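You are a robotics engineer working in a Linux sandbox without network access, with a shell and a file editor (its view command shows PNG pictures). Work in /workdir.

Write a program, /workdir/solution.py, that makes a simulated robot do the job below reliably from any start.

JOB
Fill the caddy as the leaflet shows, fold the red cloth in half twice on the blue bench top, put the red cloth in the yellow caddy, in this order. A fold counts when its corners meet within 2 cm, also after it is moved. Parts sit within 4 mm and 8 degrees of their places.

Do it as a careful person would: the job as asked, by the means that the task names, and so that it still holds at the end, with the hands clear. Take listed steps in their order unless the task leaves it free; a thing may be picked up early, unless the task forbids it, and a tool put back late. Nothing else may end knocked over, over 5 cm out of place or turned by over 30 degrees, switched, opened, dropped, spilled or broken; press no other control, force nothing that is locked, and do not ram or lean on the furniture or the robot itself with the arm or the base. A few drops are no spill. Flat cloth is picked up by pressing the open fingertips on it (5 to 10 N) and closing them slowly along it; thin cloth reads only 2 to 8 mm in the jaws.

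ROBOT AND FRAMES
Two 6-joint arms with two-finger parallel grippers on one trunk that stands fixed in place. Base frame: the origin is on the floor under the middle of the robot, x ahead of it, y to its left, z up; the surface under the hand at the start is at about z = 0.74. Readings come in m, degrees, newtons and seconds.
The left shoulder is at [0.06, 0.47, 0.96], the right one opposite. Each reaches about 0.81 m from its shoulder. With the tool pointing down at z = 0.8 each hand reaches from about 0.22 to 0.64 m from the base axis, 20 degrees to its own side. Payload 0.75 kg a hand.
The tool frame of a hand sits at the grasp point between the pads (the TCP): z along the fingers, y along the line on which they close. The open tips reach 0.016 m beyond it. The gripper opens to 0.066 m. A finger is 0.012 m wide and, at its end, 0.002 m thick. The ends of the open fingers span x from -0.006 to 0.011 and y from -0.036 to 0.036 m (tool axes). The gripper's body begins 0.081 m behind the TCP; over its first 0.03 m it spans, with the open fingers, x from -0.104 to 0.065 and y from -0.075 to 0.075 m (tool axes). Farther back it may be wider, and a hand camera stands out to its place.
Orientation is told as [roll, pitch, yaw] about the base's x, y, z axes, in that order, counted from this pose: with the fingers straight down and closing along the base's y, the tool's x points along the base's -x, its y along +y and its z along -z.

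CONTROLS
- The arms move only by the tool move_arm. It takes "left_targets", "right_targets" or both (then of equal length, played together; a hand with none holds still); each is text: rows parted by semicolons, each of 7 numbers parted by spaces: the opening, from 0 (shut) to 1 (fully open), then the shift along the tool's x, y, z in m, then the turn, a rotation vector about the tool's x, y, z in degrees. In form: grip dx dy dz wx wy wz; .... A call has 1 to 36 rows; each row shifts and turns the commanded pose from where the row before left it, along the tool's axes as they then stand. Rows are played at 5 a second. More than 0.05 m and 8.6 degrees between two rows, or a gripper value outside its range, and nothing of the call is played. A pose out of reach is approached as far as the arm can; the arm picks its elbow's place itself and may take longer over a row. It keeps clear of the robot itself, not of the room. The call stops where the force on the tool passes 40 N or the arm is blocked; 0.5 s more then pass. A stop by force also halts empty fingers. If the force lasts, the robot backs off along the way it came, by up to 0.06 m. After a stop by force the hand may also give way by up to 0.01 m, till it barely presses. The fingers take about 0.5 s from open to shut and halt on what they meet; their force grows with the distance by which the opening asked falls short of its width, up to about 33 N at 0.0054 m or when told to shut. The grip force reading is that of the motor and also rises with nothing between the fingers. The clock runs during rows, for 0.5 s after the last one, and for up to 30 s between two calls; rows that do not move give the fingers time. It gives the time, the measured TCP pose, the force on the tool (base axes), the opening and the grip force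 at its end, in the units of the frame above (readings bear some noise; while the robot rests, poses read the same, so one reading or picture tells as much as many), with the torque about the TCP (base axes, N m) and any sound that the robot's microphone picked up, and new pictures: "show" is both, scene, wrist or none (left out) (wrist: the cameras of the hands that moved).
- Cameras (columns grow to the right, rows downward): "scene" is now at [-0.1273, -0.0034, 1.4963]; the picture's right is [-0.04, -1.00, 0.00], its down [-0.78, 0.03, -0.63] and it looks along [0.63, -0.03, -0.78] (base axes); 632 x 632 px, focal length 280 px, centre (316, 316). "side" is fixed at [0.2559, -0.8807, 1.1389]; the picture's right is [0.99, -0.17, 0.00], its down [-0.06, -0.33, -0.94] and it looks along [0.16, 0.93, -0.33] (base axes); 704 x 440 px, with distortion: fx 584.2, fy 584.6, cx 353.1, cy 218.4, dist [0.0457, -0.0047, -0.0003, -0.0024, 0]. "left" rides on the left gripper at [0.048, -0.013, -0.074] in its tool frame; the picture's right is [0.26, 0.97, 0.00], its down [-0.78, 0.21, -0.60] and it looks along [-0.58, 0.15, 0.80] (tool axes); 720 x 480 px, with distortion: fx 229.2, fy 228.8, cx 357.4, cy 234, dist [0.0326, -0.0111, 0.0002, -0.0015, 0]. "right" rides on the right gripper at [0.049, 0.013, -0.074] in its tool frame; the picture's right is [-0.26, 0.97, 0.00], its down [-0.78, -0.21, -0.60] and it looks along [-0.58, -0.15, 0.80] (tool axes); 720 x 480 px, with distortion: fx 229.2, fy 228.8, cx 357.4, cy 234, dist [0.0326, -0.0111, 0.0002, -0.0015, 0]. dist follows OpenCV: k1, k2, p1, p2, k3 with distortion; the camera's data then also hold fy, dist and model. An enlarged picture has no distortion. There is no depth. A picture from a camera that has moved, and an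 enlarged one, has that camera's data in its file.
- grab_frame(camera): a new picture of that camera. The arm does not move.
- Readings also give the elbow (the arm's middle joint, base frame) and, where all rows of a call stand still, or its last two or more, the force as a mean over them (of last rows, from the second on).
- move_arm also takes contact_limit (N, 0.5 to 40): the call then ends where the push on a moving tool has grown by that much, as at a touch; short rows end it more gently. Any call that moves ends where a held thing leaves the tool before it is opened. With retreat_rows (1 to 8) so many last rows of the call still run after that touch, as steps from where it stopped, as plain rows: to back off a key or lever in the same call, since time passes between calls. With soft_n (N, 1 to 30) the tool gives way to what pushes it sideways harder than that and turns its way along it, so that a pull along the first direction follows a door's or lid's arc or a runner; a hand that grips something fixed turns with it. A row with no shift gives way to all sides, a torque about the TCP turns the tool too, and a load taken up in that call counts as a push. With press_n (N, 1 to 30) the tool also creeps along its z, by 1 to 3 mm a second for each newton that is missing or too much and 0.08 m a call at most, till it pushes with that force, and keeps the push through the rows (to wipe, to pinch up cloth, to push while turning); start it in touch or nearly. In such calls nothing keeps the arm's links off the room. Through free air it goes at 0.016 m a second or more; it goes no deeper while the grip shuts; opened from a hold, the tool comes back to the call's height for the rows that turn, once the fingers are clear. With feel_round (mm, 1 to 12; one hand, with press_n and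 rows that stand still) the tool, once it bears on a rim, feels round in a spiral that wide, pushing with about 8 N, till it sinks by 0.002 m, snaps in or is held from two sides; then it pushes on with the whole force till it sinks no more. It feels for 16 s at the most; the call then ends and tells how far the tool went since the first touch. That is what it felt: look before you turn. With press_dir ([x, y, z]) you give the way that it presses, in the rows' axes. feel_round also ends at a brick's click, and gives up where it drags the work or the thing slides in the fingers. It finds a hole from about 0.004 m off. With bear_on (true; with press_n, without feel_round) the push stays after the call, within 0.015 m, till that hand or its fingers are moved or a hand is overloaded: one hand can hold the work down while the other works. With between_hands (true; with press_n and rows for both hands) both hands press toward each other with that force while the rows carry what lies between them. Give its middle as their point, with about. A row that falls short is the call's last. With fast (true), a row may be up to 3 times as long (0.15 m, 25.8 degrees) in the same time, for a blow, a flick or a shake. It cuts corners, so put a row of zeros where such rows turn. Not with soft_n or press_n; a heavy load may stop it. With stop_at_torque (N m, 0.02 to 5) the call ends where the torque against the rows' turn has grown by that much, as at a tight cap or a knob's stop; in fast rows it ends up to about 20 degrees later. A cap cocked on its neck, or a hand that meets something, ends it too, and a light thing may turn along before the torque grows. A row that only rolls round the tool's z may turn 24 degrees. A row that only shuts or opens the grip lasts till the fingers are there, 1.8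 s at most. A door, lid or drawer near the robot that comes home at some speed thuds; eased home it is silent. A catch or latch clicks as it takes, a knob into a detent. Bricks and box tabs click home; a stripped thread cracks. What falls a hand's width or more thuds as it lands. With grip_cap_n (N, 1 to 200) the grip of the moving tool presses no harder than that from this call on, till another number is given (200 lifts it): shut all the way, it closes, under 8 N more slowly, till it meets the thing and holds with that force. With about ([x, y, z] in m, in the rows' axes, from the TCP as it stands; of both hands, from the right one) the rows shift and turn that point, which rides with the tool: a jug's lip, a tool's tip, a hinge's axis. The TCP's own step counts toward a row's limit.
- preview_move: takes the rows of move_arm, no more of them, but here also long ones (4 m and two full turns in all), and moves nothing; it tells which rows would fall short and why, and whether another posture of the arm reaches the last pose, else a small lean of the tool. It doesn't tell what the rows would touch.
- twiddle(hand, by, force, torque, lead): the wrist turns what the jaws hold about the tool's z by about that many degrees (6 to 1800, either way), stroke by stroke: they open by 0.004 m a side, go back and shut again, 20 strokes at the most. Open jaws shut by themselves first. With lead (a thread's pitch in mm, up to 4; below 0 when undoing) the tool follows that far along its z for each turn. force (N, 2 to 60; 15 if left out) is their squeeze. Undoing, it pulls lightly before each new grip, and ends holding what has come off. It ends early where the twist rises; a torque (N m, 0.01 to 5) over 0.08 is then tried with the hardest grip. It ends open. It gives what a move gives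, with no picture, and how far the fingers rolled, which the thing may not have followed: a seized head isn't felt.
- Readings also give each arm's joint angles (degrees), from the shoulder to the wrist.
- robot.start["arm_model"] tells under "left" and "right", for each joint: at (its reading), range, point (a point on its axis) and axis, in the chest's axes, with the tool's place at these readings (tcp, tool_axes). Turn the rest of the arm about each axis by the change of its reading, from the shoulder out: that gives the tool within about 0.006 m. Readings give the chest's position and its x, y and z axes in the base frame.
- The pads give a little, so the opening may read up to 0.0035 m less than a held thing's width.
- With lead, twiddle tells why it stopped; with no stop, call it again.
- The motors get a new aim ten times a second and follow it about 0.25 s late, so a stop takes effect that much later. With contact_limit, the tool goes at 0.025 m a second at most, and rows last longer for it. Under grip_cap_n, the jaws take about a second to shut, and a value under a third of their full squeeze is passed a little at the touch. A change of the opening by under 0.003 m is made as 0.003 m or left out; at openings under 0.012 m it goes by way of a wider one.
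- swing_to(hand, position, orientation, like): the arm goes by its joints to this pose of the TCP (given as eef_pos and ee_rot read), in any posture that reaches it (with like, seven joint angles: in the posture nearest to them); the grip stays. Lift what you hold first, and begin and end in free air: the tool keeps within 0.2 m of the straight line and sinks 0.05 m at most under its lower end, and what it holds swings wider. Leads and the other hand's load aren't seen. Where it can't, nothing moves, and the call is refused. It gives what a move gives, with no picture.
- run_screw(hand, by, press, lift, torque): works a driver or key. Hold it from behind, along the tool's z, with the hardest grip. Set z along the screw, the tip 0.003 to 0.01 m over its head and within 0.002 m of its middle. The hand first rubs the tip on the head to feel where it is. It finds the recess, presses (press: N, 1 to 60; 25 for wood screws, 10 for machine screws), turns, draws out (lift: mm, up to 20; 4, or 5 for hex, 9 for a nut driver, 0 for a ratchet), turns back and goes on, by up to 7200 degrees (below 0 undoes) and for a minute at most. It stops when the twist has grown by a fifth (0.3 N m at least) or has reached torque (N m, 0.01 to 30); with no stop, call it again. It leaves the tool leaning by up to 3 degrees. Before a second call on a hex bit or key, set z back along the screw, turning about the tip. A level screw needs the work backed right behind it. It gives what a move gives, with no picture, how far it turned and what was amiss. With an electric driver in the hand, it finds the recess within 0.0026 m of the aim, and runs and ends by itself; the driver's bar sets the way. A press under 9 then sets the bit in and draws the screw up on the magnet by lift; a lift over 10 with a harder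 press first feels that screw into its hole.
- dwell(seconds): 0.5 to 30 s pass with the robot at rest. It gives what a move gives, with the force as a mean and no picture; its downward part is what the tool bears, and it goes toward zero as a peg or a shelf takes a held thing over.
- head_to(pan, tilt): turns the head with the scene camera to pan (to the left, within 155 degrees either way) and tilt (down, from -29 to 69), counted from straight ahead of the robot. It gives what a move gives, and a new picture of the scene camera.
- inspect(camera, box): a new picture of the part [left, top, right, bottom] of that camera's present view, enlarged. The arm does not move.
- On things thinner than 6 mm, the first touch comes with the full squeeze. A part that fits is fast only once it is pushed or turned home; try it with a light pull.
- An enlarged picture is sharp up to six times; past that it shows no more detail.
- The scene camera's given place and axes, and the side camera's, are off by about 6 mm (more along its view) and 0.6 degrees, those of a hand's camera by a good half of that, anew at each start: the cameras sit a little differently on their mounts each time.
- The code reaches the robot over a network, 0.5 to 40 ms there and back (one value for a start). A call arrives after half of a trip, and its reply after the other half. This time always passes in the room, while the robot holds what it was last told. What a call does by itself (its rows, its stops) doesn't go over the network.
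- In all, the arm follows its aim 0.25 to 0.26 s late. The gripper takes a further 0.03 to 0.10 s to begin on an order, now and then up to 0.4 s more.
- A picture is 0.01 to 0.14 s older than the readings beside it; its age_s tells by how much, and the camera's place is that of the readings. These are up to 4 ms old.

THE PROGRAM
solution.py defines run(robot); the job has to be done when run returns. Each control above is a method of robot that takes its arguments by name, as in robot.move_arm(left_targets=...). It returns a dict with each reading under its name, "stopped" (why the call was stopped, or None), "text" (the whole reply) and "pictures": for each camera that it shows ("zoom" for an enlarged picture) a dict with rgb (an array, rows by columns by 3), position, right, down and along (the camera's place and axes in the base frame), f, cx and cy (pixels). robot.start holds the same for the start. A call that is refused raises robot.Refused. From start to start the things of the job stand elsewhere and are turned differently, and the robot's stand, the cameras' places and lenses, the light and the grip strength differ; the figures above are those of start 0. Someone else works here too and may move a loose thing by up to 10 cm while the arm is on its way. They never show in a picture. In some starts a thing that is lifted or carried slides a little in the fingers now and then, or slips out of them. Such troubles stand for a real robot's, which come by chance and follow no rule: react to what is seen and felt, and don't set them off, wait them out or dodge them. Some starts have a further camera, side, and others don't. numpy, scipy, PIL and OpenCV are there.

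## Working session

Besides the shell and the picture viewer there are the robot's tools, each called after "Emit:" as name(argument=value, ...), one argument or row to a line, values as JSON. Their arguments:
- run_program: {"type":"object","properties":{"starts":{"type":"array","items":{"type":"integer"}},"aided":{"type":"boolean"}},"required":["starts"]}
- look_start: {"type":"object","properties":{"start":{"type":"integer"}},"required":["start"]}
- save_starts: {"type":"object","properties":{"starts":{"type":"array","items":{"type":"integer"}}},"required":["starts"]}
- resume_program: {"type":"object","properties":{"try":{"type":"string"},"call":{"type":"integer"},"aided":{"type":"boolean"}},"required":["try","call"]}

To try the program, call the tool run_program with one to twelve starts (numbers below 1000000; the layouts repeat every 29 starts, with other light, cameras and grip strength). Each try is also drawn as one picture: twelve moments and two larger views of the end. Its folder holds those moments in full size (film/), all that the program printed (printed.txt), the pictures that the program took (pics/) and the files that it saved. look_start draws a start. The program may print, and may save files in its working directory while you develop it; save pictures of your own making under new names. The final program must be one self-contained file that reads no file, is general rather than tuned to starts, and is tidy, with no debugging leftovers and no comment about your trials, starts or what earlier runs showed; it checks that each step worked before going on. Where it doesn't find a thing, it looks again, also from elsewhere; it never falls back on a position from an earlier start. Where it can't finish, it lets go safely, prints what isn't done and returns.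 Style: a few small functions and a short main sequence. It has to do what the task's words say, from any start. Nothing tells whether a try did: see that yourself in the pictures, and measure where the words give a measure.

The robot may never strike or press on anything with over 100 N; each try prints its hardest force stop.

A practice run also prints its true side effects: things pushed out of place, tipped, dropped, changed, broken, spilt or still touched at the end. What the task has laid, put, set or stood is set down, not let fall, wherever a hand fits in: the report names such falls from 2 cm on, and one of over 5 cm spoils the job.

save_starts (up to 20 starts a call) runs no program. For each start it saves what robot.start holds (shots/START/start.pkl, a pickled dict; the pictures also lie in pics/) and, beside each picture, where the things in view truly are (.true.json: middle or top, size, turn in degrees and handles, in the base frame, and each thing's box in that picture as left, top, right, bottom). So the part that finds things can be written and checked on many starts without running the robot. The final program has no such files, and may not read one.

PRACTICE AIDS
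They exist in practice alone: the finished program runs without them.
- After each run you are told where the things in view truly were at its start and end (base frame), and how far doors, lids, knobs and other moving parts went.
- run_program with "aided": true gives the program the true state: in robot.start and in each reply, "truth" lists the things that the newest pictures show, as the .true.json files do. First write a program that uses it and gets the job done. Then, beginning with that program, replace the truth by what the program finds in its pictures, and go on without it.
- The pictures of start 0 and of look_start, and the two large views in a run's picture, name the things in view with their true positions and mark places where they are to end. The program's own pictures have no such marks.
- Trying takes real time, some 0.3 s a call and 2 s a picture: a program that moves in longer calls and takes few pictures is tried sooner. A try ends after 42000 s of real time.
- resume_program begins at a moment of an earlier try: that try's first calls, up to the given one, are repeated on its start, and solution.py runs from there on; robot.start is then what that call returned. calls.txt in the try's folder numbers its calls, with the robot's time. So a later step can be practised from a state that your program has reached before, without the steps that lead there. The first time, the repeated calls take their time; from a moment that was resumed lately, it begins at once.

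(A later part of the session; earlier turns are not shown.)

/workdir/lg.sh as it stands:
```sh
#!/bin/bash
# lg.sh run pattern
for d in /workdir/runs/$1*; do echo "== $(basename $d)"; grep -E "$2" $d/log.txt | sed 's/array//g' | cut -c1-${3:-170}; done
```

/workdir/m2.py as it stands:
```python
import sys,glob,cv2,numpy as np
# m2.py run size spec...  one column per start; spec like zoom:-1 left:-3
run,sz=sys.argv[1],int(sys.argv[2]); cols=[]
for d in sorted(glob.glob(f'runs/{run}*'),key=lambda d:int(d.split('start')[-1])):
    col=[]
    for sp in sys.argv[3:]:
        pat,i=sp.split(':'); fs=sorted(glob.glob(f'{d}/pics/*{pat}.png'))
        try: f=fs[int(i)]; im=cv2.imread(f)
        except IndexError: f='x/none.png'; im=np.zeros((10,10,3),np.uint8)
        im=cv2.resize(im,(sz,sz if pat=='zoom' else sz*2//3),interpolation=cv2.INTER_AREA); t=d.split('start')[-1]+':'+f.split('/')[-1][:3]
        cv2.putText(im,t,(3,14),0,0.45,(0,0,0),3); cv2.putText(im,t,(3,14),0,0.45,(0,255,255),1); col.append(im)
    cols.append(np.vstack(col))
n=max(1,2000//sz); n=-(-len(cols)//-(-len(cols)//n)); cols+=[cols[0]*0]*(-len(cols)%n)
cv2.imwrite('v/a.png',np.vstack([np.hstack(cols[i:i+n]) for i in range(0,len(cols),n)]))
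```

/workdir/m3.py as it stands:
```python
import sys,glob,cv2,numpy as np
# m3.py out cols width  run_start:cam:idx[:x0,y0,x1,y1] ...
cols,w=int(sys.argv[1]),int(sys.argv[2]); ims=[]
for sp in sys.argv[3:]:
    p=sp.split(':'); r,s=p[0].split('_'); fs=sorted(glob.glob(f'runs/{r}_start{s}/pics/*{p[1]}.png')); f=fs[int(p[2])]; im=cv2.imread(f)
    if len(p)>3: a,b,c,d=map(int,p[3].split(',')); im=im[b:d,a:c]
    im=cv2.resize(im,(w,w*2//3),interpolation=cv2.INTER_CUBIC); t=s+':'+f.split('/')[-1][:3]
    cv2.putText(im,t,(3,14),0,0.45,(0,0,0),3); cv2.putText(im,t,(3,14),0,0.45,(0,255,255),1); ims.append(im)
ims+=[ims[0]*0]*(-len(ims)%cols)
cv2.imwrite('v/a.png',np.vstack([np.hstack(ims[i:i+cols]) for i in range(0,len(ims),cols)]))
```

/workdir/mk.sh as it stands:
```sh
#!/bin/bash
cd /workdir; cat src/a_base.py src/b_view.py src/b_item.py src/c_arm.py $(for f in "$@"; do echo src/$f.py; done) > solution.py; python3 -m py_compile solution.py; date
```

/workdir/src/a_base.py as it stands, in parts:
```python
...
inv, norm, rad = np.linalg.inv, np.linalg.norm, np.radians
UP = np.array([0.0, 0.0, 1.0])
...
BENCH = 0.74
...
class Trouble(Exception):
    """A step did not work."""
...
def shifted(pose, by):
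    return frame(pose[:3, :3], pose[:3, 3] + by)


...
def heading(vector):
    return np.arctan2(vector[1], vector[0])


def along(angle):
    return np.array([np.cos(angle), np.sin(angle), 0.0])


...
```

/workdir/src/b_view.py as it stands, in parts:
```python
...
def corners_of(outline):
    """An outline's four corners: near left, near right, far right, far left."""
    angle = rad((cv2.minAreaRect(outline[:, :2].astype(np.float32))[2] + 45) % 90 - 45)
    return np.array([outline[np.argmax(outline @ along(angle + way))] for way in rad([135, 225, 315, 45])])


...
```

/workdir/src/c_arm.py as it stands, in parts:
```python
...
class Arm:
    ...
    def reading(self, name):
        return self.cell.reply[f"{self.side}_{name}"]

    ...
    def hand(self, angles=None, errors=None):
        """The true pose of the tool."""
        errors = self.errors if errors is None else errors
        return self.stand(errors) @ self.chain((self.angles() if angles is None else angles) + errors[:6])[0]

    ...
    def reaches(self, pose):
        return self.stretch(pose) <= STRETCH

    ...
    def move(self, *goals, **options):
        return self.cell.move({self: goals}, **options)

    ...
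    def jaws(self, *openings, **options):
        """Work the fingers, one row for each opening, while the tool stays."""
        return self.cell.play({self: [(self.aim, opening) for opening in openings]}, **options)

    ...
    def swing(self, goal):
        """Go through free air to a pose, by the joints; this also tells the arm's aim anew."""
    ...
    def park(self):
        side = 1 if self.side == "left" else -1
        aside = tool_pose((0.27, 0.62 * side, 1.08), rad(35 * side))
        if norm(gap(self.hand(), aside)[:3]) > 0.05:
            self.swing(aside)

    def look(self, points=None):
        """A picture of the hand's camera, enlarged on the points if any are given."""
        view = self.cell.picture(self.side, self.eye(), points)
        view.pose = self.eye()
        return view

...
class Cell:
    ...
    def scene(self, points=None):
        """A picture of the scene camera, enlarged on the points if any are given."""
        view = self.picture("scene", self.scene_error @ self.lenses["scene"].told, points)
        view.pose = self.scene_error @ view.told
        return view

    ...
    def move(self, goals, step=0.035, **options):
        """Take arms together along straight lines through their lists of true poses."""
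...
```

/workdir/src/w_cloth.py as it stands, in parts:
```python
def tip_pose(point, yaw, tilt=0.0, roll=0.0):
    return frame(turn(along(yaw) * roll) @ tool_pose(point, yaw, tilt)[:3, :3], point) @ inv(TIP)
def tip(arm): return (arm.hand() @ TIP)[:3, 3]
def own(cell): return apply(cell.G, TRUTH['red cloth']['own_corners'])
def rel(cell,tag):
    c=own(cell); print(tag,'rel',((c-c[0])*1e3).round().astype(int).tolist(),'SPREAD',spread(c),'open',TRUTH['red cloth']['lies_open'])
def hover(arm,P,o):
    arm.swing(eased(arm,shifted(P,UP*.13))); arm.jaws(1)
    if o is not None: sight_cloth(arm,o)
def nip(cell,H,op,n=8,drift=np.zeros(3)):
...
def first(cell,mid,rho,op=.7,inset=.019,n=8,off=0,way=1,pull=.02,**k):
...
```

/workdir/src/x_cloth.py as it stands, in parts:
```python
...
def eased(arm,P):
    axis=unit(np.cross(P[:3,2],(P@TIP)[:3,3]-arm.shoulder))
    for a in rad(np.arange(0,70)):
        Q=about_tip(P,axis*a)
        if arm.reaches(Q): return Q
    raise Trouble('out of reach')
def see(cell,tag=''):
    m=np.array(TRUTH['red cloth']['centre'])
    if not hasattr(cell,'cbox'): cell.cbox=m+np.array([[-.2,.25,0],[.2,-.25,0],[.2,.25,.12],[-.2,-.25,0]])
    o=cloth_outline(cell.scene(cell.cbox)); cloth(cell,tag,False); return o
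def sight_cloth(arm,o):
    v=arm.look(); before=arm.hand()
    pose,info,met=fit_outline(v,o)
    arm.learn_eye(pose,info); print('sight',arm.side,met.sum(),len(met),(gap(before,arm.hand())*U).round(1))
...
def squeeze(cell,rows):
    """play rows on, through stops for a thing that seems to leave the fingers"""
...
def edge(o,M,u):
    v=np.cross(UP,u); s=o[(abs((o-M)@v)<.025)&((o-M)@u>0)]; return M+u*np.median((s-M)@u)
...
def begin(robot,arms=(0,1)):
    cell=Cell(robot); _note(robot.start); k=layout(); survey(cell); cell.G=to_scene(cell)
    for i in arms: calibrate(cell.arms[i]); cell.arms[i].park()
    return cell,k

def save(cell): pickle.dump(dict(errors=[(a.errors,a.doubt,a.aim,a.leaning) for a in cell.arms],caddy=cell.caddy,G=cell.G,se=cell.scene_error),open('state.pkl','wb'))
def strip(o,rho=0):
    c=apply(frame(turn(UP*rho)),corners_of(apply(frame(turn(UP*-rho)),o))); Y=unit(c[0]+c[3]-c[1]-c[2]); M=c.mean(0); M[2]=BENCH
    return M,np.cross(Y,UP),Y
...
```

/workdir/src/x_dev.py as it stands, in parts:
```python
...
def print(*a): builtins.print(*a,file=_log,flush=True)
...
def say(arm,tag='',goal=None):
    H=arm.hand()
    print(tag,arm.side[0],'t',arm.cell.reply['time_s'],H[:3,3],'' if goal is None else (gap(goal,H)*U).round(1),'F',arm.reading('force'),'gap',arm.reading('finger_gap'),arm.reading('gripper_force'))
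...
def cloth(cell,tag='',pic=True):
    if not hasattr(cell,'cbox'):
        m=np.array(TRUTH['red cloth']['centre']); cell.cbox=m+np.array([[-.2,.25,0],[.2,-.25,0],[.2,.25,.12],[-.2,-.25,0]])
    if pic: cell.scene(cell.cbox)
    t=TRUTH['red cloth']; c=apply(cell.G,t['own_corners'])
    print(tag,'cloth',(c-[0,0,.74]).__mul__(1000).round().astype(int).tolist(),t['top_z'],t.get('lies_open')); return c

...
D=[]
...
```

```bash
cd /workdir; sed -n '/^def flip6/,$p' runs/037_start12/solution.py; ./lg.sh 037 'FOLD1|NIP|Trouble|SPREAD|corner-tip' 140 | grep -v '^NIP . . 0.002[0-9] ..\.. \[.*xx' | awk '/FOLD1/{f=1} /^==/{f=0;print} f' ; python3 m2.py 037 300 zoom:10 zoom:11 zoom:12 zoom:-1; ls shots | tr '\n' ' '
```

```text
def flip6(cell,o,inL=.024,inR=.025,top=.15,drag=.07,endL=45,hl=.012,rise=0,opn=.5,comb=.07,tail=0,opL=1):
    L,R=cell.arms; M,X,Y=strip(o); hx=heading(X); c=corners_of(o); c[:,2]=BENCH; c0=own(cell)
    B=edge(o,c[1]+Y*(inR+.005)+X*.03,-X); B+=Y*((c[1]-B)@Y+inR)+X*.011; B[2]=BENCH+.005
    PR=tip_pose(B,hx+np.pi/2,rad(35)); hover(R,PR,o); nip(cell,{R:PR},.6,5); R.look()
    PR=shifted(lean(PR,hx+np.pi,rad(25)),UP*.006); R.move(PR,step=.02); cloth(cell,'Rheld')
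    A=edge(o,c[2]-X*inL+Y*.03,-Y); A[2]=BENCH; half=opL*.033; g=A+Y*(half-.007)+UP*.001
    t=next(t for t in rad(np.arange(0,45,1)) if L.reaches(tip_pose(g,hx,t))); print('tiltL',np.degrees(t))
    PL=tip_pose(g+UP*.008*np.sin(t),hx,t,rad(1.5)); L.swing(tip_pose(g+UP*.1+Y*.08,hx,t,rad(-10))); L.jaws(1); sight_cloth(L,o); L.move(shifted(PL,UP*.03))
    nip(cell,{L:PL},opL,10,Y*half); a=tip(L); a[2]=BENCH; b=tip(R); b[2]=BENCH; L.look()
    wide,off=(a-b)@X,(a-b)@Y; print('wide',wide,'off',off)
    def pair(p,way,rl=-40,s=1):
        q=p-X*wide+way*off
        return eased(L,tip_pose(p,hx,0,rad(rl))),eased(R,blend(frame(PR[:3,:3],q)@inv(TIP),lean(tip_pose(q,hx),hx+rad(215),rad(42)),s))
    def go(*ps): cell.move({L:[p[0] for p in ps],R:[p[1] for p in ps]},step=.02)
    def flap(deg): return -Y*np.cos(rad(deg))+UP*np.sin(rad(deg))
    go(pair(a+UP*.015,flap(0),-8,0)); go(pair(a+UP*.04,flap(30),-25,.2)); L.look(); cloth(cell,'lift')
    go(pair(a+UP*.08-Y*drag*.3,flap(70),-35,.6),pair(a+UP*top-Y*drag,flap(85)))
    o2=see(cell,'top'); L.look(); R.look()
    t4=own(cell); low=t4[[0,3]].mean(0); print('seen',((corners_of(o2)[3]-low)*1e3).round(),'corner-tip',((t4[[1,2]]-tip(L))*1e3).round().tolist())
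    v=c0[[1,2]].mean(0)-a; e=low-X*(v@X)+Y*(v@Y-tail); e[2]=BENCH; D=e-tip(L); D[2]=0; print('D',D,'v',v)
    path=[pair(e-D*(1-s)+UP*h,flap(f)) for s,h,f in ((.3,top*.92,105),(.55,top*.72,125),(.8,top*.42,150),(1,.025,175))]
    go(*path); say(L,'down',path[-1][0]); say(R,'down',path[-1][1]); cloth(cell,'down'); R.look()
    Q=path[-1][1]; squeeze(cell,{R:[(R.aim,.25),(R.aim,.5)]}); R.move(eased(R,shifted(Q,UP*.03-X*.02)),eased(R,shifted(Q,-Y*.05+UP*.12-X*.03)),step=.02); R.park()
    P=tip_pose(e+UP*hl,hx,0,-rad(endL)); L.move(P,step=.01); L.settle(P,.002,3); say(L,'laid',P); L.look(); cloth(cell,'laid')
    side=P[:3,1]*np.sign(-P[:3,1]@Y)
    squeeze(cell,{L:[(shifted(L.aim,side*s*opn*.033),opn*s) for s in (.33,.66,1)]}); Q=shifted(P,side*opn*.033); L.look(); cloth(cell,'open',False)
    L.move(shifted(Q,Y*comb+UP*comb*rise),shifted(Q,Y*(comb+.015)+UP*.14),step=.015); L.park()
    o=see(cell,'2done'); rel(cell,'2'); return o
@guarded
def run(robot):
    cell,k=begin(robot); L,R=cell.arms; rho=0
    kw={12:dict(),16:dict(),22:dict(rise=.5),21:dict(rise=.5),23:dict(endL=20,opn=.8),28:dict(endL=20,opn=.8)}[k]; print(kw)
    o=first(cell,(.375,.21),rho,way=-1); save(cell)
    o=flip6(cell,o,**kw)
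== 037_start12
== 037_start16
FOLD1 dx 16 -3 dy -13 -16 top 0.767 0.53
NIP r 1 0.0021 27.9 [ 4.   0.1  0.1  0.3 -0.  -0.9]
NIP l 3 0.0038 8.7 [-0.9 -6.   1.6 -0.8 -0.1 -0.7]
seen [-7.  9.  1.] corner-tip [[10.0, -16.0, -1.0], [-5.0, -10.0, 12.0]]
    raise Trouble('out of reach')
<run_path>.Trouble: out of reach
== 037_start21
== 037_start22
FOLD1 dx 2 0 dy -7 -5 top 0.759 0.53
NIP r 3 0.0027 4.7 [ 2.4  5.7  6.8  0.8 -0.6  0.3]
NIP l 0 0.0114 30.3 [-0.8 -7.6  1.  -1.1 -0.1 -0.2]
seen [-5.  3.  0.] corner-tip [[-107.0, 9.0, -104.0], [18.0, -3.0, 8.0]]
2 rel [[0, 0, 0], [-61, -112, 9], [5, -55, 15], [1, -6, 1]] SPREAD 128 open 0.22
== 037_start23
== 037_start28
FOLD1 dx 7 2 dy -12 -11 top 0.759 0.55
NIP r 1 0.0027 22.2 [ 1.2  4.4  2.   0.7 -0.3  0. ]
NIP l 0 0.0043 22.4 [-6.3 -7.9  1.4 -0.9  0.4  0.1]
seen [-5.  8.  0.] corner-tip [[11.0, -17.0, -9.0], [8.0, -19.0, -5.0]]
2 rel [[0, 0, 0], [-21, -80, 9], [-17, -95, 7], [5, -16, 1]] SPREAD 97 open 0.24
0 1 10 11 12 13 14 15 16 17 18 19 2 20 21 22 23 24 25 26 27 28 29 3 30 31 32 33 34 35 36 37 38 39 4 5 6 7 8 9 
```

View /workdir/v/a.png

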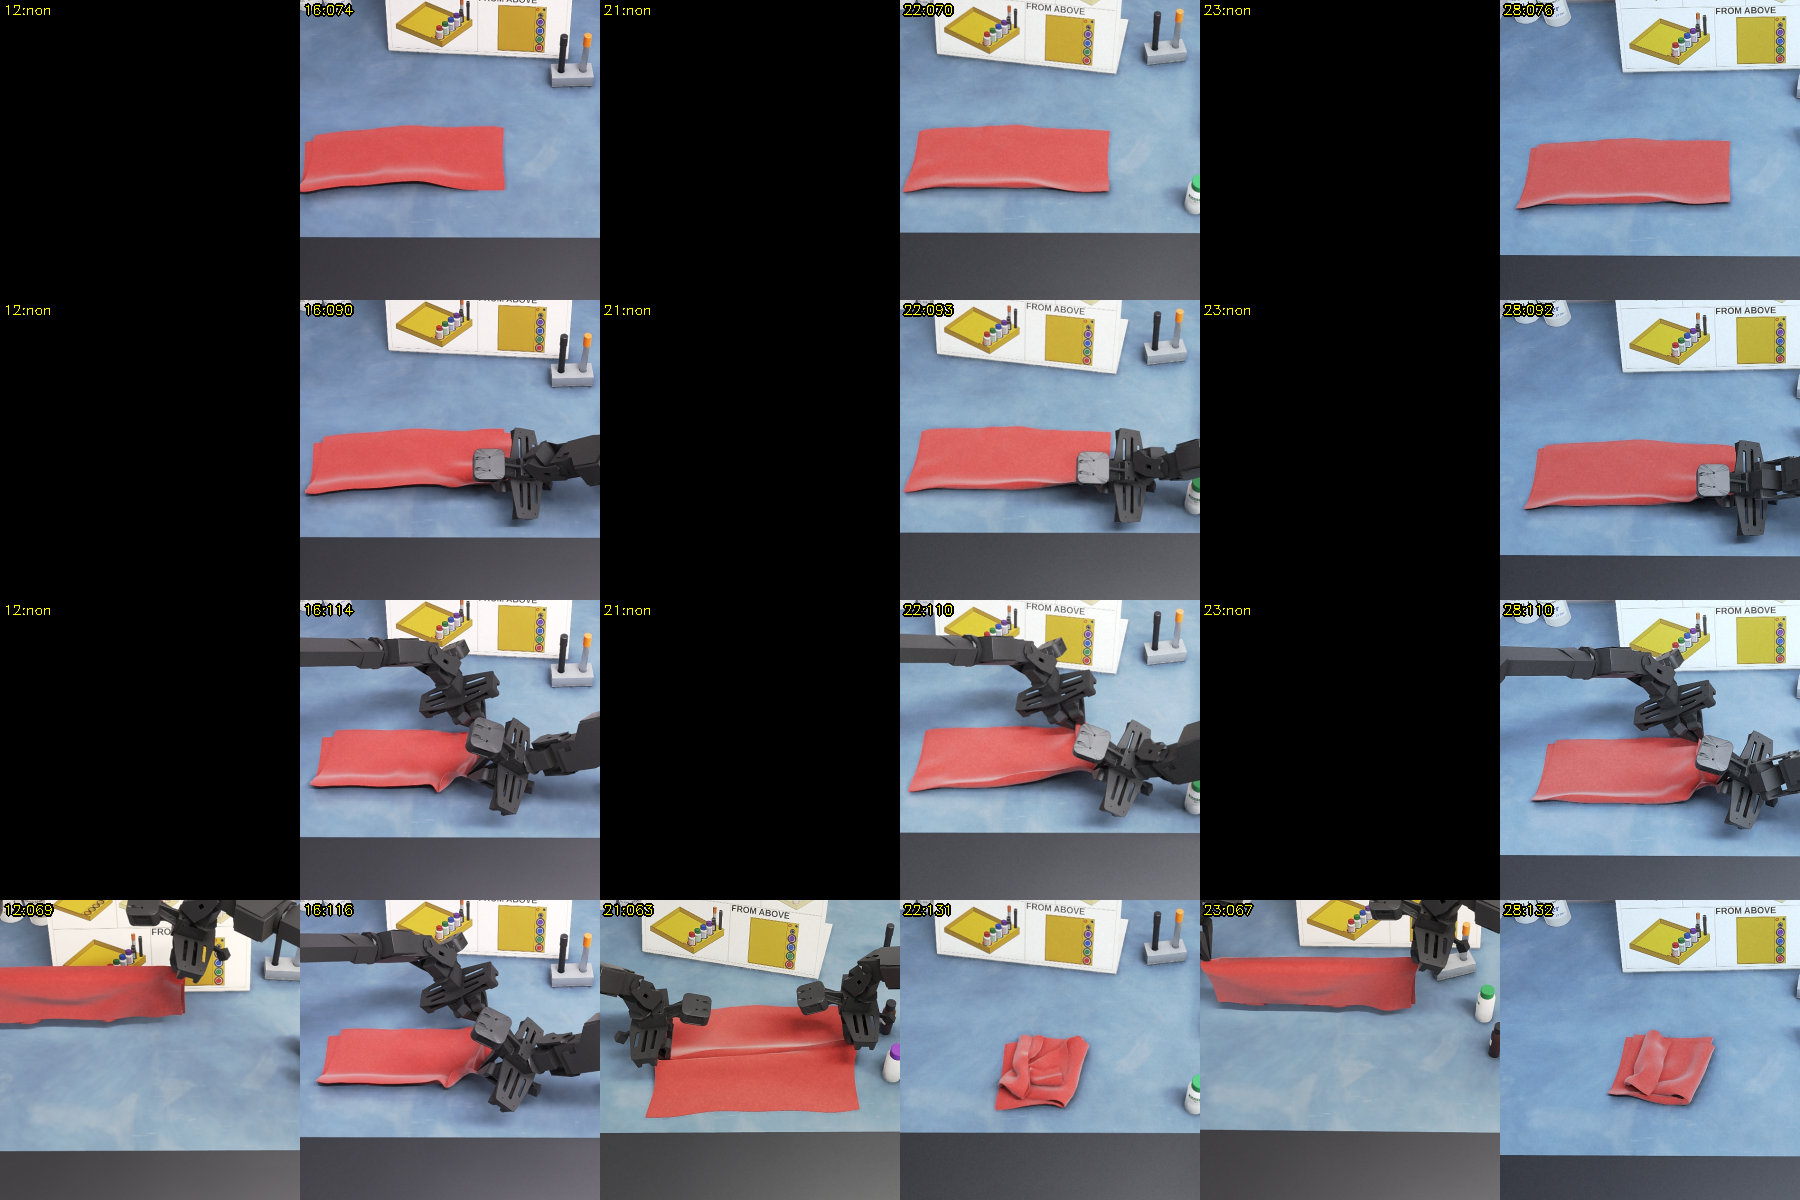

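```bash
cd /workdir; ./lg.sh 039 'half|FIRM|NIP|STOP' 130 | grep -v 'half cloth'; python3 m3.py 4 480 039_16:left:-1 039_23:right:-1 039_21:right:-6 039_21:right:-5 039_14:right:-5 039_22:left:-5 039_14:right:-4 039_22:left:-4
```

```text
== 039_start12
half [(0.0115, 2.4), (0.0111, 1.2)]
FIRM 0.07 [(0.003, 6.7), (0.003, 4.9)] [(0.0026, 24.3), (0.0026, 24.8)]
NIP l 1 0.0026 24.3 [-0.1 -2.7  1.  -0.2 -0.1 -0.2]
NIP r 1 0.0026 24.8 [ 4.8  2.   1.3  0.3 -0.2 -0.4]
half [(0.0141, 9.7)]
FIRM 0.07 [(0.0037, 6.5)] [(0.0026, 23.6)]
NIP l 1 0.0026 23.6 [-0.6  2.9  0.2 -0.1 -0.2  0.2]
== 039_start14
STOP 45.2 stopped in row 5 (left hand): the held thing left the tool; the commanded pose is now the measured one
STOP 47.2 stopped in row 4 (left hand): the held thing left the tool; the commanded pose is now the measured one
half [(0.0106, 2.6), (0.0106, 0.1)]
FIRM 0.07 [(0.0026, 5.7), (0.0026, 5.2)] [(0.002, 25.9), (0.0023, 26.5)]
NIP l 1 0.002 25.9 [ 1.9  1.3  1.6 -0.3 -0.4  0.1]
NIP r 1 0.0023 26.5 [ 3.3  0.2  2.1  0.7 -0.3  0.2]
half [(0.0106, 2.1)]
FIRM 0.07 [(0.004, 6.7)] [(0.003, 26.2)]
NIP r 1 0.003 26.2 [-1.8 -1.   1.9  0.1 -0.3  0.1]
== 039_start16
STOP 54.2 stopped in row 8 (left hand): the held thing left the tool; the commanded pose is now the measured one
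half [(0.0105, 3.6), (0.0105, 0.2)]
FIRM 0.07 [(0.0024, 6.6)] [(0.0021, 28.3)]
NIP l 1 0.0021 28.3 [ 6.9 -2.3  2.8 -0.3 -0.7  0.1]
NIP r 1 0.0018 28.4 [ 1.3 -0.5  1.9  0.3 -0.1  0.2]
half [(0.0115, 7.9)]
FIRM 0.07 [(0.0046, 11.9)] [(0.0, 21.7)]
NIP l 1 0.0 21.7 [-0.3  4.5 -0.3 -0.1  0.2  0.1]
== 039_start19
half [(0.0109, 2.2), (0.0109, 0.8)]
FIRM 0.07 [(0.0031, 5.9), (0.0029, 5.5)] [(0.0026, 28.0), (0.0026, 28.1)]
NIP l 1 0.0026 28.0 [-2.9  0.2  0.2 -0.1  0.   0.2]
NIP r 1 0.0026 28.1 [ 1.8  2.   0.7  0.1 -0.1  0.1]
STOP 83.1 stopped in row 8 (left hand): the held thing left the tool; the commanded pose is now the measured one
half [(0.0104, 1.6)]
FIRM 0.07 [(0.0031, 6.6)] [(0.0026, 27.8)]
NIP l 1 0.0026 27.8 [-0.6  2.2  1.7 -0.1 -0.2 -0. ]
== 039_start21
STOP 51.1 stopped in row 4 (left hand): the held thing left the tool; the commanded pose is now the measured one
half [(0.0109, 2.7), (0.0109, 1.3)]
FIRM 0.07 [(0.0032, 4.8)] [(0.0026, 33.2)]
NIP l 1 0.0026 33.2 [-1.  -1.7  0.7 -0.3 -0.2 -0. ]
NIP r 1 0.0026 32.6 [ 2.8  8.1  3.3  0.7 -0.5  0.6]
STOP 91.4 stopped in row 7 (right hand): the held thing left the tool; the commanded pose is now the measured one
half [(0.0109, 1.2)]
FIRM 0.07 [(0.0032, 6.6)] [(0.0026, 32.9)]
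NIP r 1 0.0026 32.9 [ 6.3  5.4 11.9  1.5 -1.1 -0.2]
== 039_start22
half [(0.0121, 4.2), (0.011, 2.1)]
FIRM 0.07 [(0.003, 4.3), (0.003, 5.0)] [(0.0024, 29.8), (0.0025, 30.4)]
NIP l 1 0.0024 29.8 [ 7.1 -4.4  0.9 -0.4 -0.4  0.6]
NIP r 1 0.0025 30.4 [-3.7  3.1  0.5  0.2 -0.3  0.5]
half [(0.0105, 1.4)]
FIRM 0.07 [(0.0033, 7.8)] [(0.0027, 29.9)]
NIP l 1 0.0027 29.9 [ 5.1 -3.6  0.1 -0.4 -0.7 -0.1]
== 039_start23
STOP 49.1 stopped in row 3 (left hand): the held thing left the tool; the commanded pose is now the measured one
half [(0.0121, 0.3), (0.0119, 0.1)]
NIP l 0 0.0026 23.1 [ 2.  -0.4  0.8 -0.1 -0.3 -0. ]
NIP r 0 0.0026 22.7 [-0.6  2.1  4.   0.1 -0.4  0.6]
half [(0.0121, 0.1)]
NIP r 0 0.0 18.2 [ 0.3  0.6  3.3  0.4 -0.6  0.5]
== 039_start28
STOP 53.4 stopped in row 8 (left hand): the held thing left the tool; the commanded pose is now the measured one
half [(0.0128, 2.1), (0.0107, 0.8)]
FIRM 0.07 [(0.0029, 3.7)] [(0.0026, 22.0)]
NIP l 1 0.0 17.5 [ 6.  -4.   2.1 -0.4 -0.7 -0.2]
NIP r 1 0.0026 22.0 [-1.1  4.3  2.7  0.6 -0.4  0.7]
```

View /workdir/v/a.png

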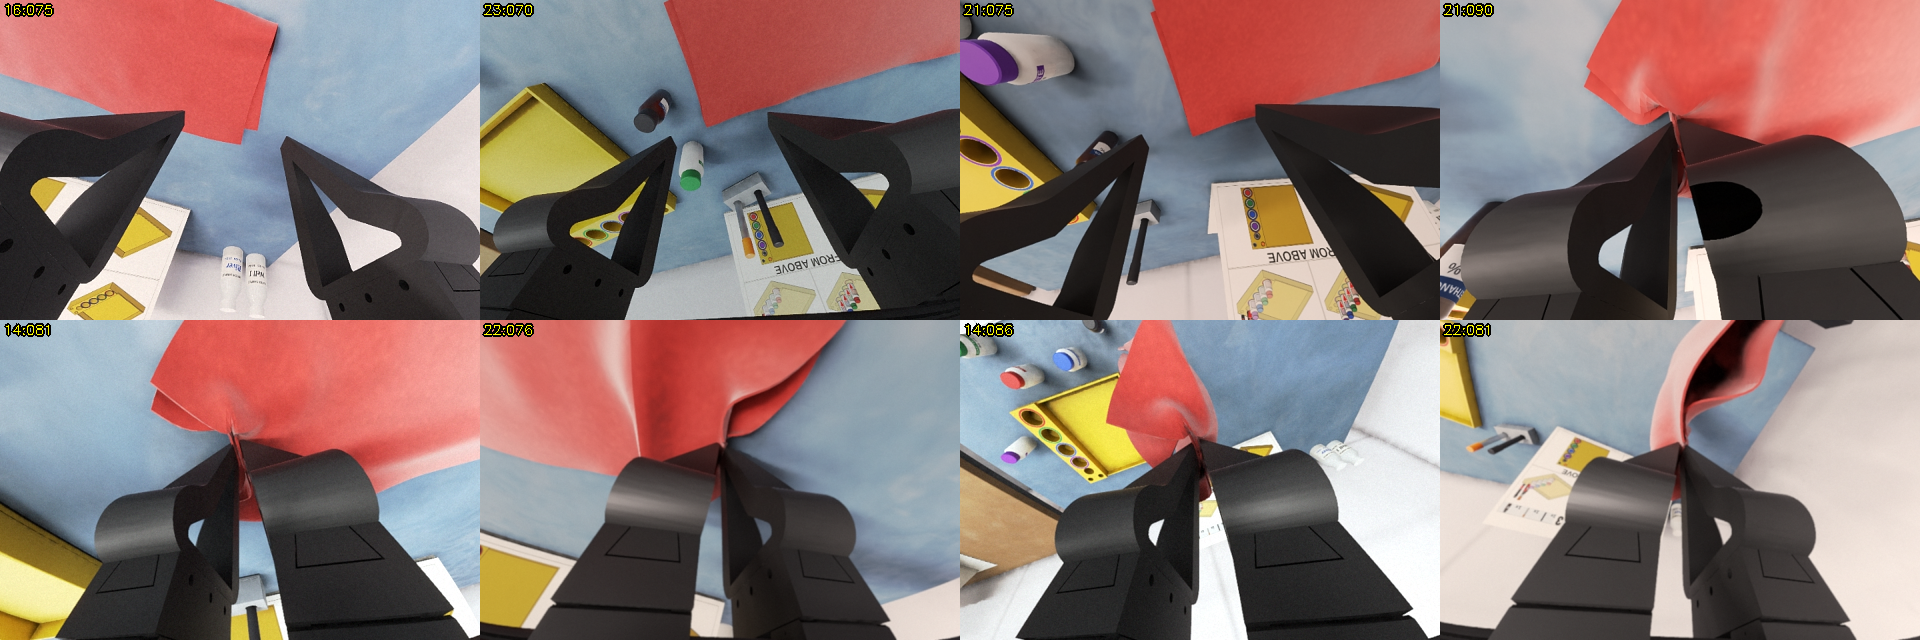

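```bash
cd /workdir; cat > src/v_cloth.py <<'EOF'
def close_up(cell,a):
    cell.scene(tip(a)+np.array([[-.04,.05,0],[.04,-.05,0],[0,0,.05]]))
def scoop_at(cell,a,E,hx,tilt,op,roll=3,clear=.005,n=7,side=1):
    """side=1: the edge faces -Y"""
    Y=along(hx+np.pi/2)*side; half=op*.033
    for i in range(3):
        g=E+Y*(half-clear)+UP*(half*np.sin(rad(roll))+.008*np.sin(tilt))
        P=tip_pose(g,hx,tilt,rad(roll)*side); a.move(shifted(P,UP*.03))
        try: nip(cell,{a:P},op,n,Y*half); return shifted(P,Y*half)
        except Trouble as t:
            print('RETRY',t); a.stopped=False; a.jaws(.3); a.move(shifted(a.hand(),UP*.03)); op+=.05; half=op*.033; roll+=1
    raise Trouble('no scoop')
def flip8(cell,o,way,op=.7,inset=.022,tiltR=32,top=.18,drag=.04,hl=.012,endL=35,endR=35,tail=0,comb=.035,pull=.004,roll=3):
    L,R=cell.arms; M,X,Y=strip(o); hx=heading(X); c=corners_of(o); c[:,2]=BENCH; c0=own(cell)
    B=edge(o,c[1]+X*inset+Y*.03,-Y); B[2]=BENCH; A=edge(o,c[2]-X*inset+Y*.03,-Y); A[2]=BENCH
    tR=rad(tiltR); hover(R,tip_pose(B+Y*.02,hx,tR),o); PR=scoop_at(cell,R,B,hx,tR,op,roll); close_up(cell,R); R.look(); b=tip(R); b[2]=BENCH
    R.move(tip_pose(b+UP*.012,hx,tR,rad(25)),step=.02)
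    tL=next(t for t in rad(np.arange(0,45,1)) if L.reaches(tip_pose(A+Y*.018,hx,t,rad(roll)))); print('tiltL',np.degrees(tL))
    L.swing(tip_pose(A+UP*.1+Y*.08,hx,tL,rad(-10))); L.jaws(1); sight_cloth(L,o)
    PL=scoop_at(cell,L,A,hx,tL,op,roll); L.look(); a=tip(L); a[2]=BENCH
    wide=(a-b)@X; print('wide',wide,'off',(a-b)@Y); m=(a+b)/2; w=X*(wide+pull)/2
    def pair(p,rl,rr): return eased(L,tip_pose(p+w,hx,tL,-rad(rl))),eased(R,tip_pose(p-w,hx,tR,rad(rr)))
    def go(*ps): cell.move({L:[p[0] for p in ps],R:[p[1] for p in ps]},step=.02)
    go(pair(m+UP*.02,0,25)); go(pair(m+UP*.07-Y*drag*.2,10,20),pair(m+UP*top-Y*drag,25,15))
    cloth(cell,'top'); L.look(); R.look(); t4=own(cell); low=t4[[0,3]].mean(0); h=R if way>0 else L
    print('corner-tip',((t4[[1,2]]-tip(h))*1e3).round().tolist(),'gaps',[x.reading('finger_gap') for x in cell.arms])
    v=c0[[1,2]].mean(0)-(b if way>0 else a); e=low-X*(v@X)+Y*(v@Y-tail)+w*way; e[2]=BENCH; D=e-(tip(L)+tip(R))/2; D[2]=0; print('D',D,'v',v)
    path=[pair(e-D*(1-s)+UP*z,25+(endL-25)*s,15+(endR-15)*s) for s,z in ((.3,top*.85),(.55,top*.62),(.8,top*.33),(1,hl+.006))]
    go(*path); end=pair(e+UP*hl,endL,endR); go(end); say(L,'down',end[0]); say(R,'down',end[1]); cloth(cell,'down'); R.look(); L.look()
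    fw={x:P[:3,1]*np.sign(P[:3,1]@Y) for x,P in zip(cell.arms,end)}; opn=.6
    squeeze(cell,{L:[(shifted(L.aim,-fw[L]*s*opn*.033),opn*s) for s in (.33,.66,1)],R:[(shifted(R.aim,fw[R]*s*opn*.033),opn*s) for s in (.33,.66,1)]}); cloth(cell,'open'); R.look(); L.look()
    QL,QR=shifted(end[0],-fw[L]*opn*.033),shifted(end[1],fw[R]*opn*.033)
    go((shifted(QL,Y*comb*1.5+UP*.02),eased(R,shifted(QR,Y*comb*.5+UP*.02))),(shifted(QL,Y*.07+UP*.12),eased(R,shifted(QR,UP*.11-Y*.03))))
    for x in cell.arms: x.park()
    o=see(cell,'2done'); rel(cell,'2'); return o
EOF
cat > src/e24.py <<'EOF'
@guarded
def run(robot):
    cell,k=begin(robot); L,R=cell.arms; rho=0
    way,kw={12:(-1,dict()),16:(-1,dict()),22:(-1,dict()),19:(1,dict()),21:(1,dict()),23:(1,dict())}[k]; print(way,kw)
    o=first(cell,(.39,.21),rho,way=way); save(cell)
    o=flip8(cell,o,way,**kw)
EOF
./mk.sh x_dev x_cloth w_cloth v_cloth e24; python3 -c "import solution"
```

```text
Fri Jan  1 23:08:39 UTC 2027
```

Emit:
run_program(
  starts=[12,16,22,19,21,23],
  aided=true,
)

```text
start 12: the program ran to its end; ended at 130 s after 105 calls; force stops 0; side effects: none; picture: runs/040_start12/film.png
truly, at the start (base frame, m): red capped bottle middle [0.269, -0.446, 0.782], turned -63.0 degrees; green capped bottle middle [0.274, -0.356, 0.782], turned -107.0 degrees; blue capped bottle middle [0.263, -0.554, 0.782], turned -49.0 degrees; purple capped bottle middle [0.42, -0.227, 0.782], turned 9.0 degrees; small spirit bottle middle [0.35, -0.222, 0.785], turned 122.0 degrees; thermometer case middle [0.643, -0.229, 0.807], turned -94.0 degrees; black labelling marker middle [0.646, -0.181, 0.807], turned -94.0 degrees; red cloth middle [0.415, 0.072, 0.741], its own corners [[0.259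, 0.269, 0.741], [0.263, -0.113, 0.742], [0.562, -0.119, 0.741], [0.558, 0.263, 0.741]], 100% lying open; blue bench top top [0.56, -0.095, 0.74], turned -90.0 degrees; yellow caddy top [0.467, -0.477, 0.745], turned 75.0 degrees; yellow caddy middle [0.474, -0.45, 0.757], turned 75.0 degrees; leaflet middle [0.682, 0.089, 0.873], turned -89.0 degrees; pen stand middle [0.645, -0.205, 0.755], turned -94.0 degrees
truly, at the end (base frame, m): red capped bottle middle [0.269, -0.446, 0.782], turned -63.0 degrees; green capped bottle middle [0.274, -0.356, 0.782], turned -107.0 degrees; blue capped bottle middle [0.263, -0.554, 0.782], turned -49.0 degrees; purple capped bottle middle [0.42, -0.227, 0.782], turned 9.0 degrees; small spirit bottle middle [0.35, -0.222, 0.785], turned 122.0 degrees; thermometer case middle [0.643, -0.229, 0.807], turned -94.0 degrees; black labelling marker middle [0.646, -0.181, 0.807], turned -94.0 degrees; red cloth middle [0.393, 0.172, 0.746], its own corners [[0.499, 0.229, 0.741], [0.354, 0.166, 0.747], [0.477, 0.224, 0.762], [0.498, 0.214, 0.742]], 27% lying open; blue bench top top [0.56, -0.095, 0.74], turned -90.0 degrees; yellow caddy top [0.467, -0.477, 0.745], turned 75.0 degrees; yellow caddy middle [0.474, -0.45, 0.757], turned 75.0 degrees

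start 16: the program ran to its end; ended at 130 s after 105 calls; force stops 0; side effects: none; picture: runs/040_start16/film.png
truly, at the start (base frame, m): red capped bottle middle [0.245, -0.377, 0.782], turned -179.0 degrees; green capped bottle middle [0.29, -0.186, 0.782], turned -55.0 degrees; blue capped bottle middle [0.268, -0.467, 0.782], turned 67.0 degrees; purple capped bottle middle [0.285, -0.256, 0.782], turned -70.0 degrees; small spirit bottle middle [0.296, -0.33, 0.785], turned 51.0 degrees; thermometer case middle [0.594, -0.124, 0.807], turned -88.0 degrees; black labelling marker middle [0.593, -0.076, 0.807], turned -88.0 degrees; red cloth middle [0.383, 0.118, 0.741], its own corners [[0.239, 0.324, 0.741], [0.221, -0.058, 0.742], [0.518, -0.081, 0.741], [0.537, 0.3, 0.741]], 100% lying open; blue bench top top [0.56, 0.005, 0.74], turned -90.0 degrees; yellow caddy top [0.521, -0.32, 0.745], turned -121.0 degrees; yellow caddy middle [0.507, -0.344, 0.757], turned -121.0 degrees; pen stand middle [0.593, -0.1, 0.755], turned -88.0 degrees; leaflet middle [0.765, 0.106, 0.873], turned -94.0 degrees
truly, at the end (base frame, m): red capped bottle middle [0.245, -0.377, 0.782], turned -179.0 degrees; green capped bottle middle [0.29, -0.186, 0.782], turned -55.0 degrees; blue capped bottle middle [0.268, -0.467, 0.782], turned 67.0 degrees; purple capped bottle middle [0.285, -0.256, 0.782], turned -70.0 degrees; small spirit bottle middle [0.296, -0.33, 0.785], turned 51.0 degrees; thermometer case middle [0.594, -0.124, 0.807], turned -88.0 degrees; black labelling marker middle [0.593, -0.076, 0.807], turned -88.0 degrees; red cloth middle [0.325, 0.226, 0.749], its own corners [[0.414, 0.301, 0.741], [0.384, 0.214, 0.754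], [0.397, 0.229, 0.753], [0.396, 0.303, 0.747]], 23% lying open; blue bench top top [0.56, 0.005, 0.74], turned -90.0 degrees; yellow caddy top [0.521, -0.32, 0.745], turned -121.0 degrees

start 22: the program ran to its end; ended at 142 s after 107 calls; force stops 0; side effects: none; picture: runs/040_start22/film.png
truly, at the start (base frame, m): red capped bottle middle [0.297, -0.306, 0.782], turned -107.0 degrees; green capped bottle middle [0.274, -0.135, 0.782], turned -90.0 degrees; blue capped bottle middle [0.319, -0.209, 0.782], turned -173.0 degrees; purple capped bottle middle [0.34, -0.522, 0.782], turned 178.0 degrees; small spirit bottle middle [0.29, -0.4, 0.785], turned 161.0 degrees; thermometer case middle [0.663, -0.127, 0.807], turned -81.0 degrees; black labelling marker middle [0.655, -0.08, 0.807], turned -81.0 degrees; red cloth middle [0.388, 0.114, 0.741], its own corners [[0.209, 0.29, 0.741], [0.261, -0.089, 0.742], [0.558, -0.057, 0.741], [0.506, 0.321, 0.741]], 100% lying open; blue bench top top [0.56, 0.005, 0.74], turned -90.0 degrees; yellow caddy top [0.554, -0.321, 0.745], turned 172.0 degrees; yellow caddy middle [0.526, -0.317, 0.757], turned 172.0 degrees; pen stand middle [0.659, -0.104, 0.755], turned -81.0 degrees; leaflet middle [0.727, 0.201, 0.873], turned -99.0 degrees
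truly, at the end (base frame, m): red capped bottle middle [0.297, -0.306, 0.782], turned -107.0 degrees; green capped bottle middle [0.274, -0.135, 0.782], turned -90.0 degrees; blue capped bottle middle [0.319, -0.209, 0.782], turned -173.0 degrees; purple capped bottle middle [0.34, -0.522, 0.782], turned 178.0 degrees; small spirit bottle middle [0.29, -0.4, 0.785], turned 161.0 degrees; thermometer case middle [0.663, -0.127, 0.807], turned -81.0 degrees; black labelling marker middle [0.655, -0.08, 0.807], turned -81.0 degrees; red cloth middle [0.354, 0.164, 0.746], its own corners [[0.388, 0.262, 0.741], [0.381, 0.158, 0.744], [0.455, 0.254, 0.745], [0.46, 0.23, 0.741]], 33% lying open; blue bench top top [0.56, 0.005, 0.74], turned -90.0 degrees; yellow caddy top [0.554, -0.321, 0.745], turned 172.0 degrees

start 19: the program ran to its end; ended at 140 s after 95 calls; force stops 0; side effects: tap cloth is still touched; picture: runs/040_start19/film.png
truly, at the start (base frame, m): red capped bottle middle [0.289, -0.35, 0.782], turned 92.0 degrees; green capped bottle middle [0.371, -0.133, 0.782], turned 115.0 degrees; blue capped bottle middle [0.24, -0.276, 0.782], turned -91.0 degrees; purple capped bottle middle [0.265, -0.432, 0.782], turned -9.0 degrees; small spirit bottle middle [0.232, -0.227, 0.785], turned -100.0 degrees; thermometer case middle [0.604, -0.099, 0.807], turned -100.0 degrees; black labelling marker middle [0.612, -0.052, 0.807], turned -100.0 degrees; red cloth middle [0.418, 0.088, 0.741], its own corners [[0.254, 0.279, 0.741], [0.274, -0.103, 0.742], [0.573, -0.097, 0.741], [0.553, 0.285, 0.741]], 100% lying open; blue bench top top [0.56, 0.005, 0.74], turned -90.0 degrees; yellow caddy top [0.509, -0.32, 0.745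], turned -172.0 degrees; yellow caddy middle [0.481, -0.324, 0.757], turned -172.0 degrees; pen stand middle [0.608, -0.076, 0.755], turned -100.0 degrees; leaflet middle [0.769, 0.062, 0.873], turned -94.0 degrees
truly, at the end (base frame, m): red capped bottle middle [0.289, -0.35, 0.782], turned 92.0 degrees; green capped bottle middle [0.371, -0.136, 0.782], turned 115.0 degrees; blue capped bottle middle [0.24, -0.276, 0.782], turned -91.0 degrees; purple capped bottle middle [0.265, -0.432, 0.782], turned -9.0 degrees; small spirit bottle middle [0.232, -0.227, 0.785], turned -100.0 degrees; thermometer case middle [0.604, -0.099, 0.807], turned -100.0 degrees; black labelling marker middle [0.612, -0.052, 0.807], turned -100.0 degrees; red cloth middle [0.398, 0.128, 0.803], its own corners [[0.343, 0.289, 0.743], [0.323, 0.04, 0.927], [0.328, 0.04, 0.919], [0.347, 0.285, 0.741]], 35% lying open; blue bench top top [0.56, 0.005, 0.74], turned -90.0 degrees; yellow caddy top [0.509, -0.32, 0.745], turned -172.0 degrees; pen stand middle [0.608, -0.076, 0.755], turned -100.0 degrees; leaflet middle [0.769, 0.062, 0.873], turned -94.0 degrees; yellow caddy middle [0.481, -0.324, 0.757], turned -172.0 degrees

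start 21: the program ran to its end; ended at 126 s after 100 calls; force stops 0; side effects: none; picture: runs/040_start21/film.png
truly, at the start (base frame, m): red capped bottle middle [0.276, -0.443, 0.782], turned 178.0 degrees; green capped bottle middle [0.284, -0.244, 0.782], turned 101.0 degrees; blue capped bottle middle [0.326, -0.587, 0.782], turned 141.0 degrees; purple capped bottle middle [0.334, -0.172, 0.782], turned 89.0 degrees; small spirit bottle middle [0.439, -0.173, 0.785], turned -179.0 degrees; thermometer case middle [0.614, -0.236, 0.807], turned -87.0 degrees; black labelling marker middle [0.612, -0.188, 0.807], turned -87.0 degrees; red cloth middle [0.377, 0.079, 0.741], its own corners [[0.209, 0.266, 0.741], [0.237, -0.115, 0.742], [0.536, -0.102, 0.741], [0.508, 0.278, 0.741]], 100% lying open; blue bench top top [0.56, -0.045, 0.74], turned -90.0 degrees; yellow caddy top [0.447, -0.434, 0.745], turned 91.0 degrees; yellow caddy middle [0.447, -0.406, 0.757], turned 91.0 degrees; pen stand middle [0.613, -0.212, 0.755], turned -87.0 degrees
truly, at the end (base frame, m): red capped bottle middle [0.276, -0.443, 0.782], turned 178.0 degrees; green capped bottle middle [0.284, -0.244, 0.782], turned 101.0 degrees; blue capped bottle middle [0.326, -0.587, 0.782], turned 141.0 degrees; purple capped bottle middle [0.334, -0.172, 0.782], turned 89.0 degrees; small spirit bottle middle [0.439, -0.173, 0.785], turned -179.0 degrees; thermometer case middle [0.614, -0.236, 0.807], turned -87.0 degrees; black labelling marker middle [0.612, -0.188, 0.807], turned -87.0 degrees; red cloth middle [0.383, 0.154, 0.747], its own corners [[0.306, 0.261, 0.743], [0.313, 0.201, 0.77], [0.393, 0.088, 0.779], [0.31, 0.246, 0.741]], 28%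 lying open; blue bench top top [0.56, -0.045, 0.74], turned -90.0 degrees; yellow caddy top [0.447, -0.434, 0.745], turned 91.0 degrees; yellow caddy middle [0.447, -0.406, 0.757], turned 91.0 degrees

start 23: the program ran to its end; ended at 144 s after 121 calls; force stops 0; side effects: none; picture: runs/040_start23/film.png
truly, at the start (base frame, m): red capped bottle middle [0.268, -0.536, 0.782], turned 158.0 degrees; green capped bottle middle [0.476, -0.12, 0.782], turned 154.0 degrees; blue capped bottle middle [0.276, -0.342, 0.782], turned -62.0 degrees; purple capped bottle middle [0.237, -0.421, 0.782], turned -87.0 degrees; small spirit bottle middle [0.385, -0.136, 0.785], turned 146.0 degrees; thermometer case middle [0.615, -0.082, 0.807], turned -71.0 degrees; black labelling marker middle [0.599, -0.037, 0.807], turned -71.0 degrees; red cloth middle [0.385, 0.134, 0.741], its own corners [[0.227, 0.329, 0.741], [0.236, -0.053, 0.742], [0.534, -0.055, 0.741], [0.526, 0.327, 0.741]], 100% lying open; blue bench top top [0.56, 0.005, 0.74], turned -90.0 degrees; yellow caddy top [0.453, -0.36, 0.745], turned 12.0 degrees; pen stand middle [0.607, -0.06, 0.755], turned -71.0 degrees; yellow caddy middle [0.48, -0.354, 0.757], turned 12.0 degrees; leaflet middle [0.773, 0.085, 0.873], turned -90.0 degrees
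truly, at the end (base frame, m): red capped bottle middle [0.268, -0.536, 0.782], turned 158.0 degrees; green capped bottle middle [0.476, -0.12, 0.782], turned 154.0 degrees; blue capped bottle middle [0.276, -0.342, 0.782], turned -62.0 degrees; purple capped bottle middle [0.237, -0.421, 0.782], turned -87.0 degrees; small spirit bottle middle [0.385, -0.136, 0.785], turned 146.0 degrees; thermometer case middle [0.615, -0.082, 0.807], turned -71.0 degrees; black labelling marker middle [0.599, -0.037, 0.807], turned -71.0 degrees; red cloth middle [0.336, 0.196, 0.747], its own corners [[0.285, 0.299, 0.743], [0.291, 0.304, 0.761], [0.301, 0.251, 0.766], [0.293, 0.286, 0.741]], 27% lying open; blue bench top top [0.56, 0.005, 0.74], turned -90.0 degrees; yellow caddy top [0.453, -0.36, 0.745], turned 12.0 degrees
```

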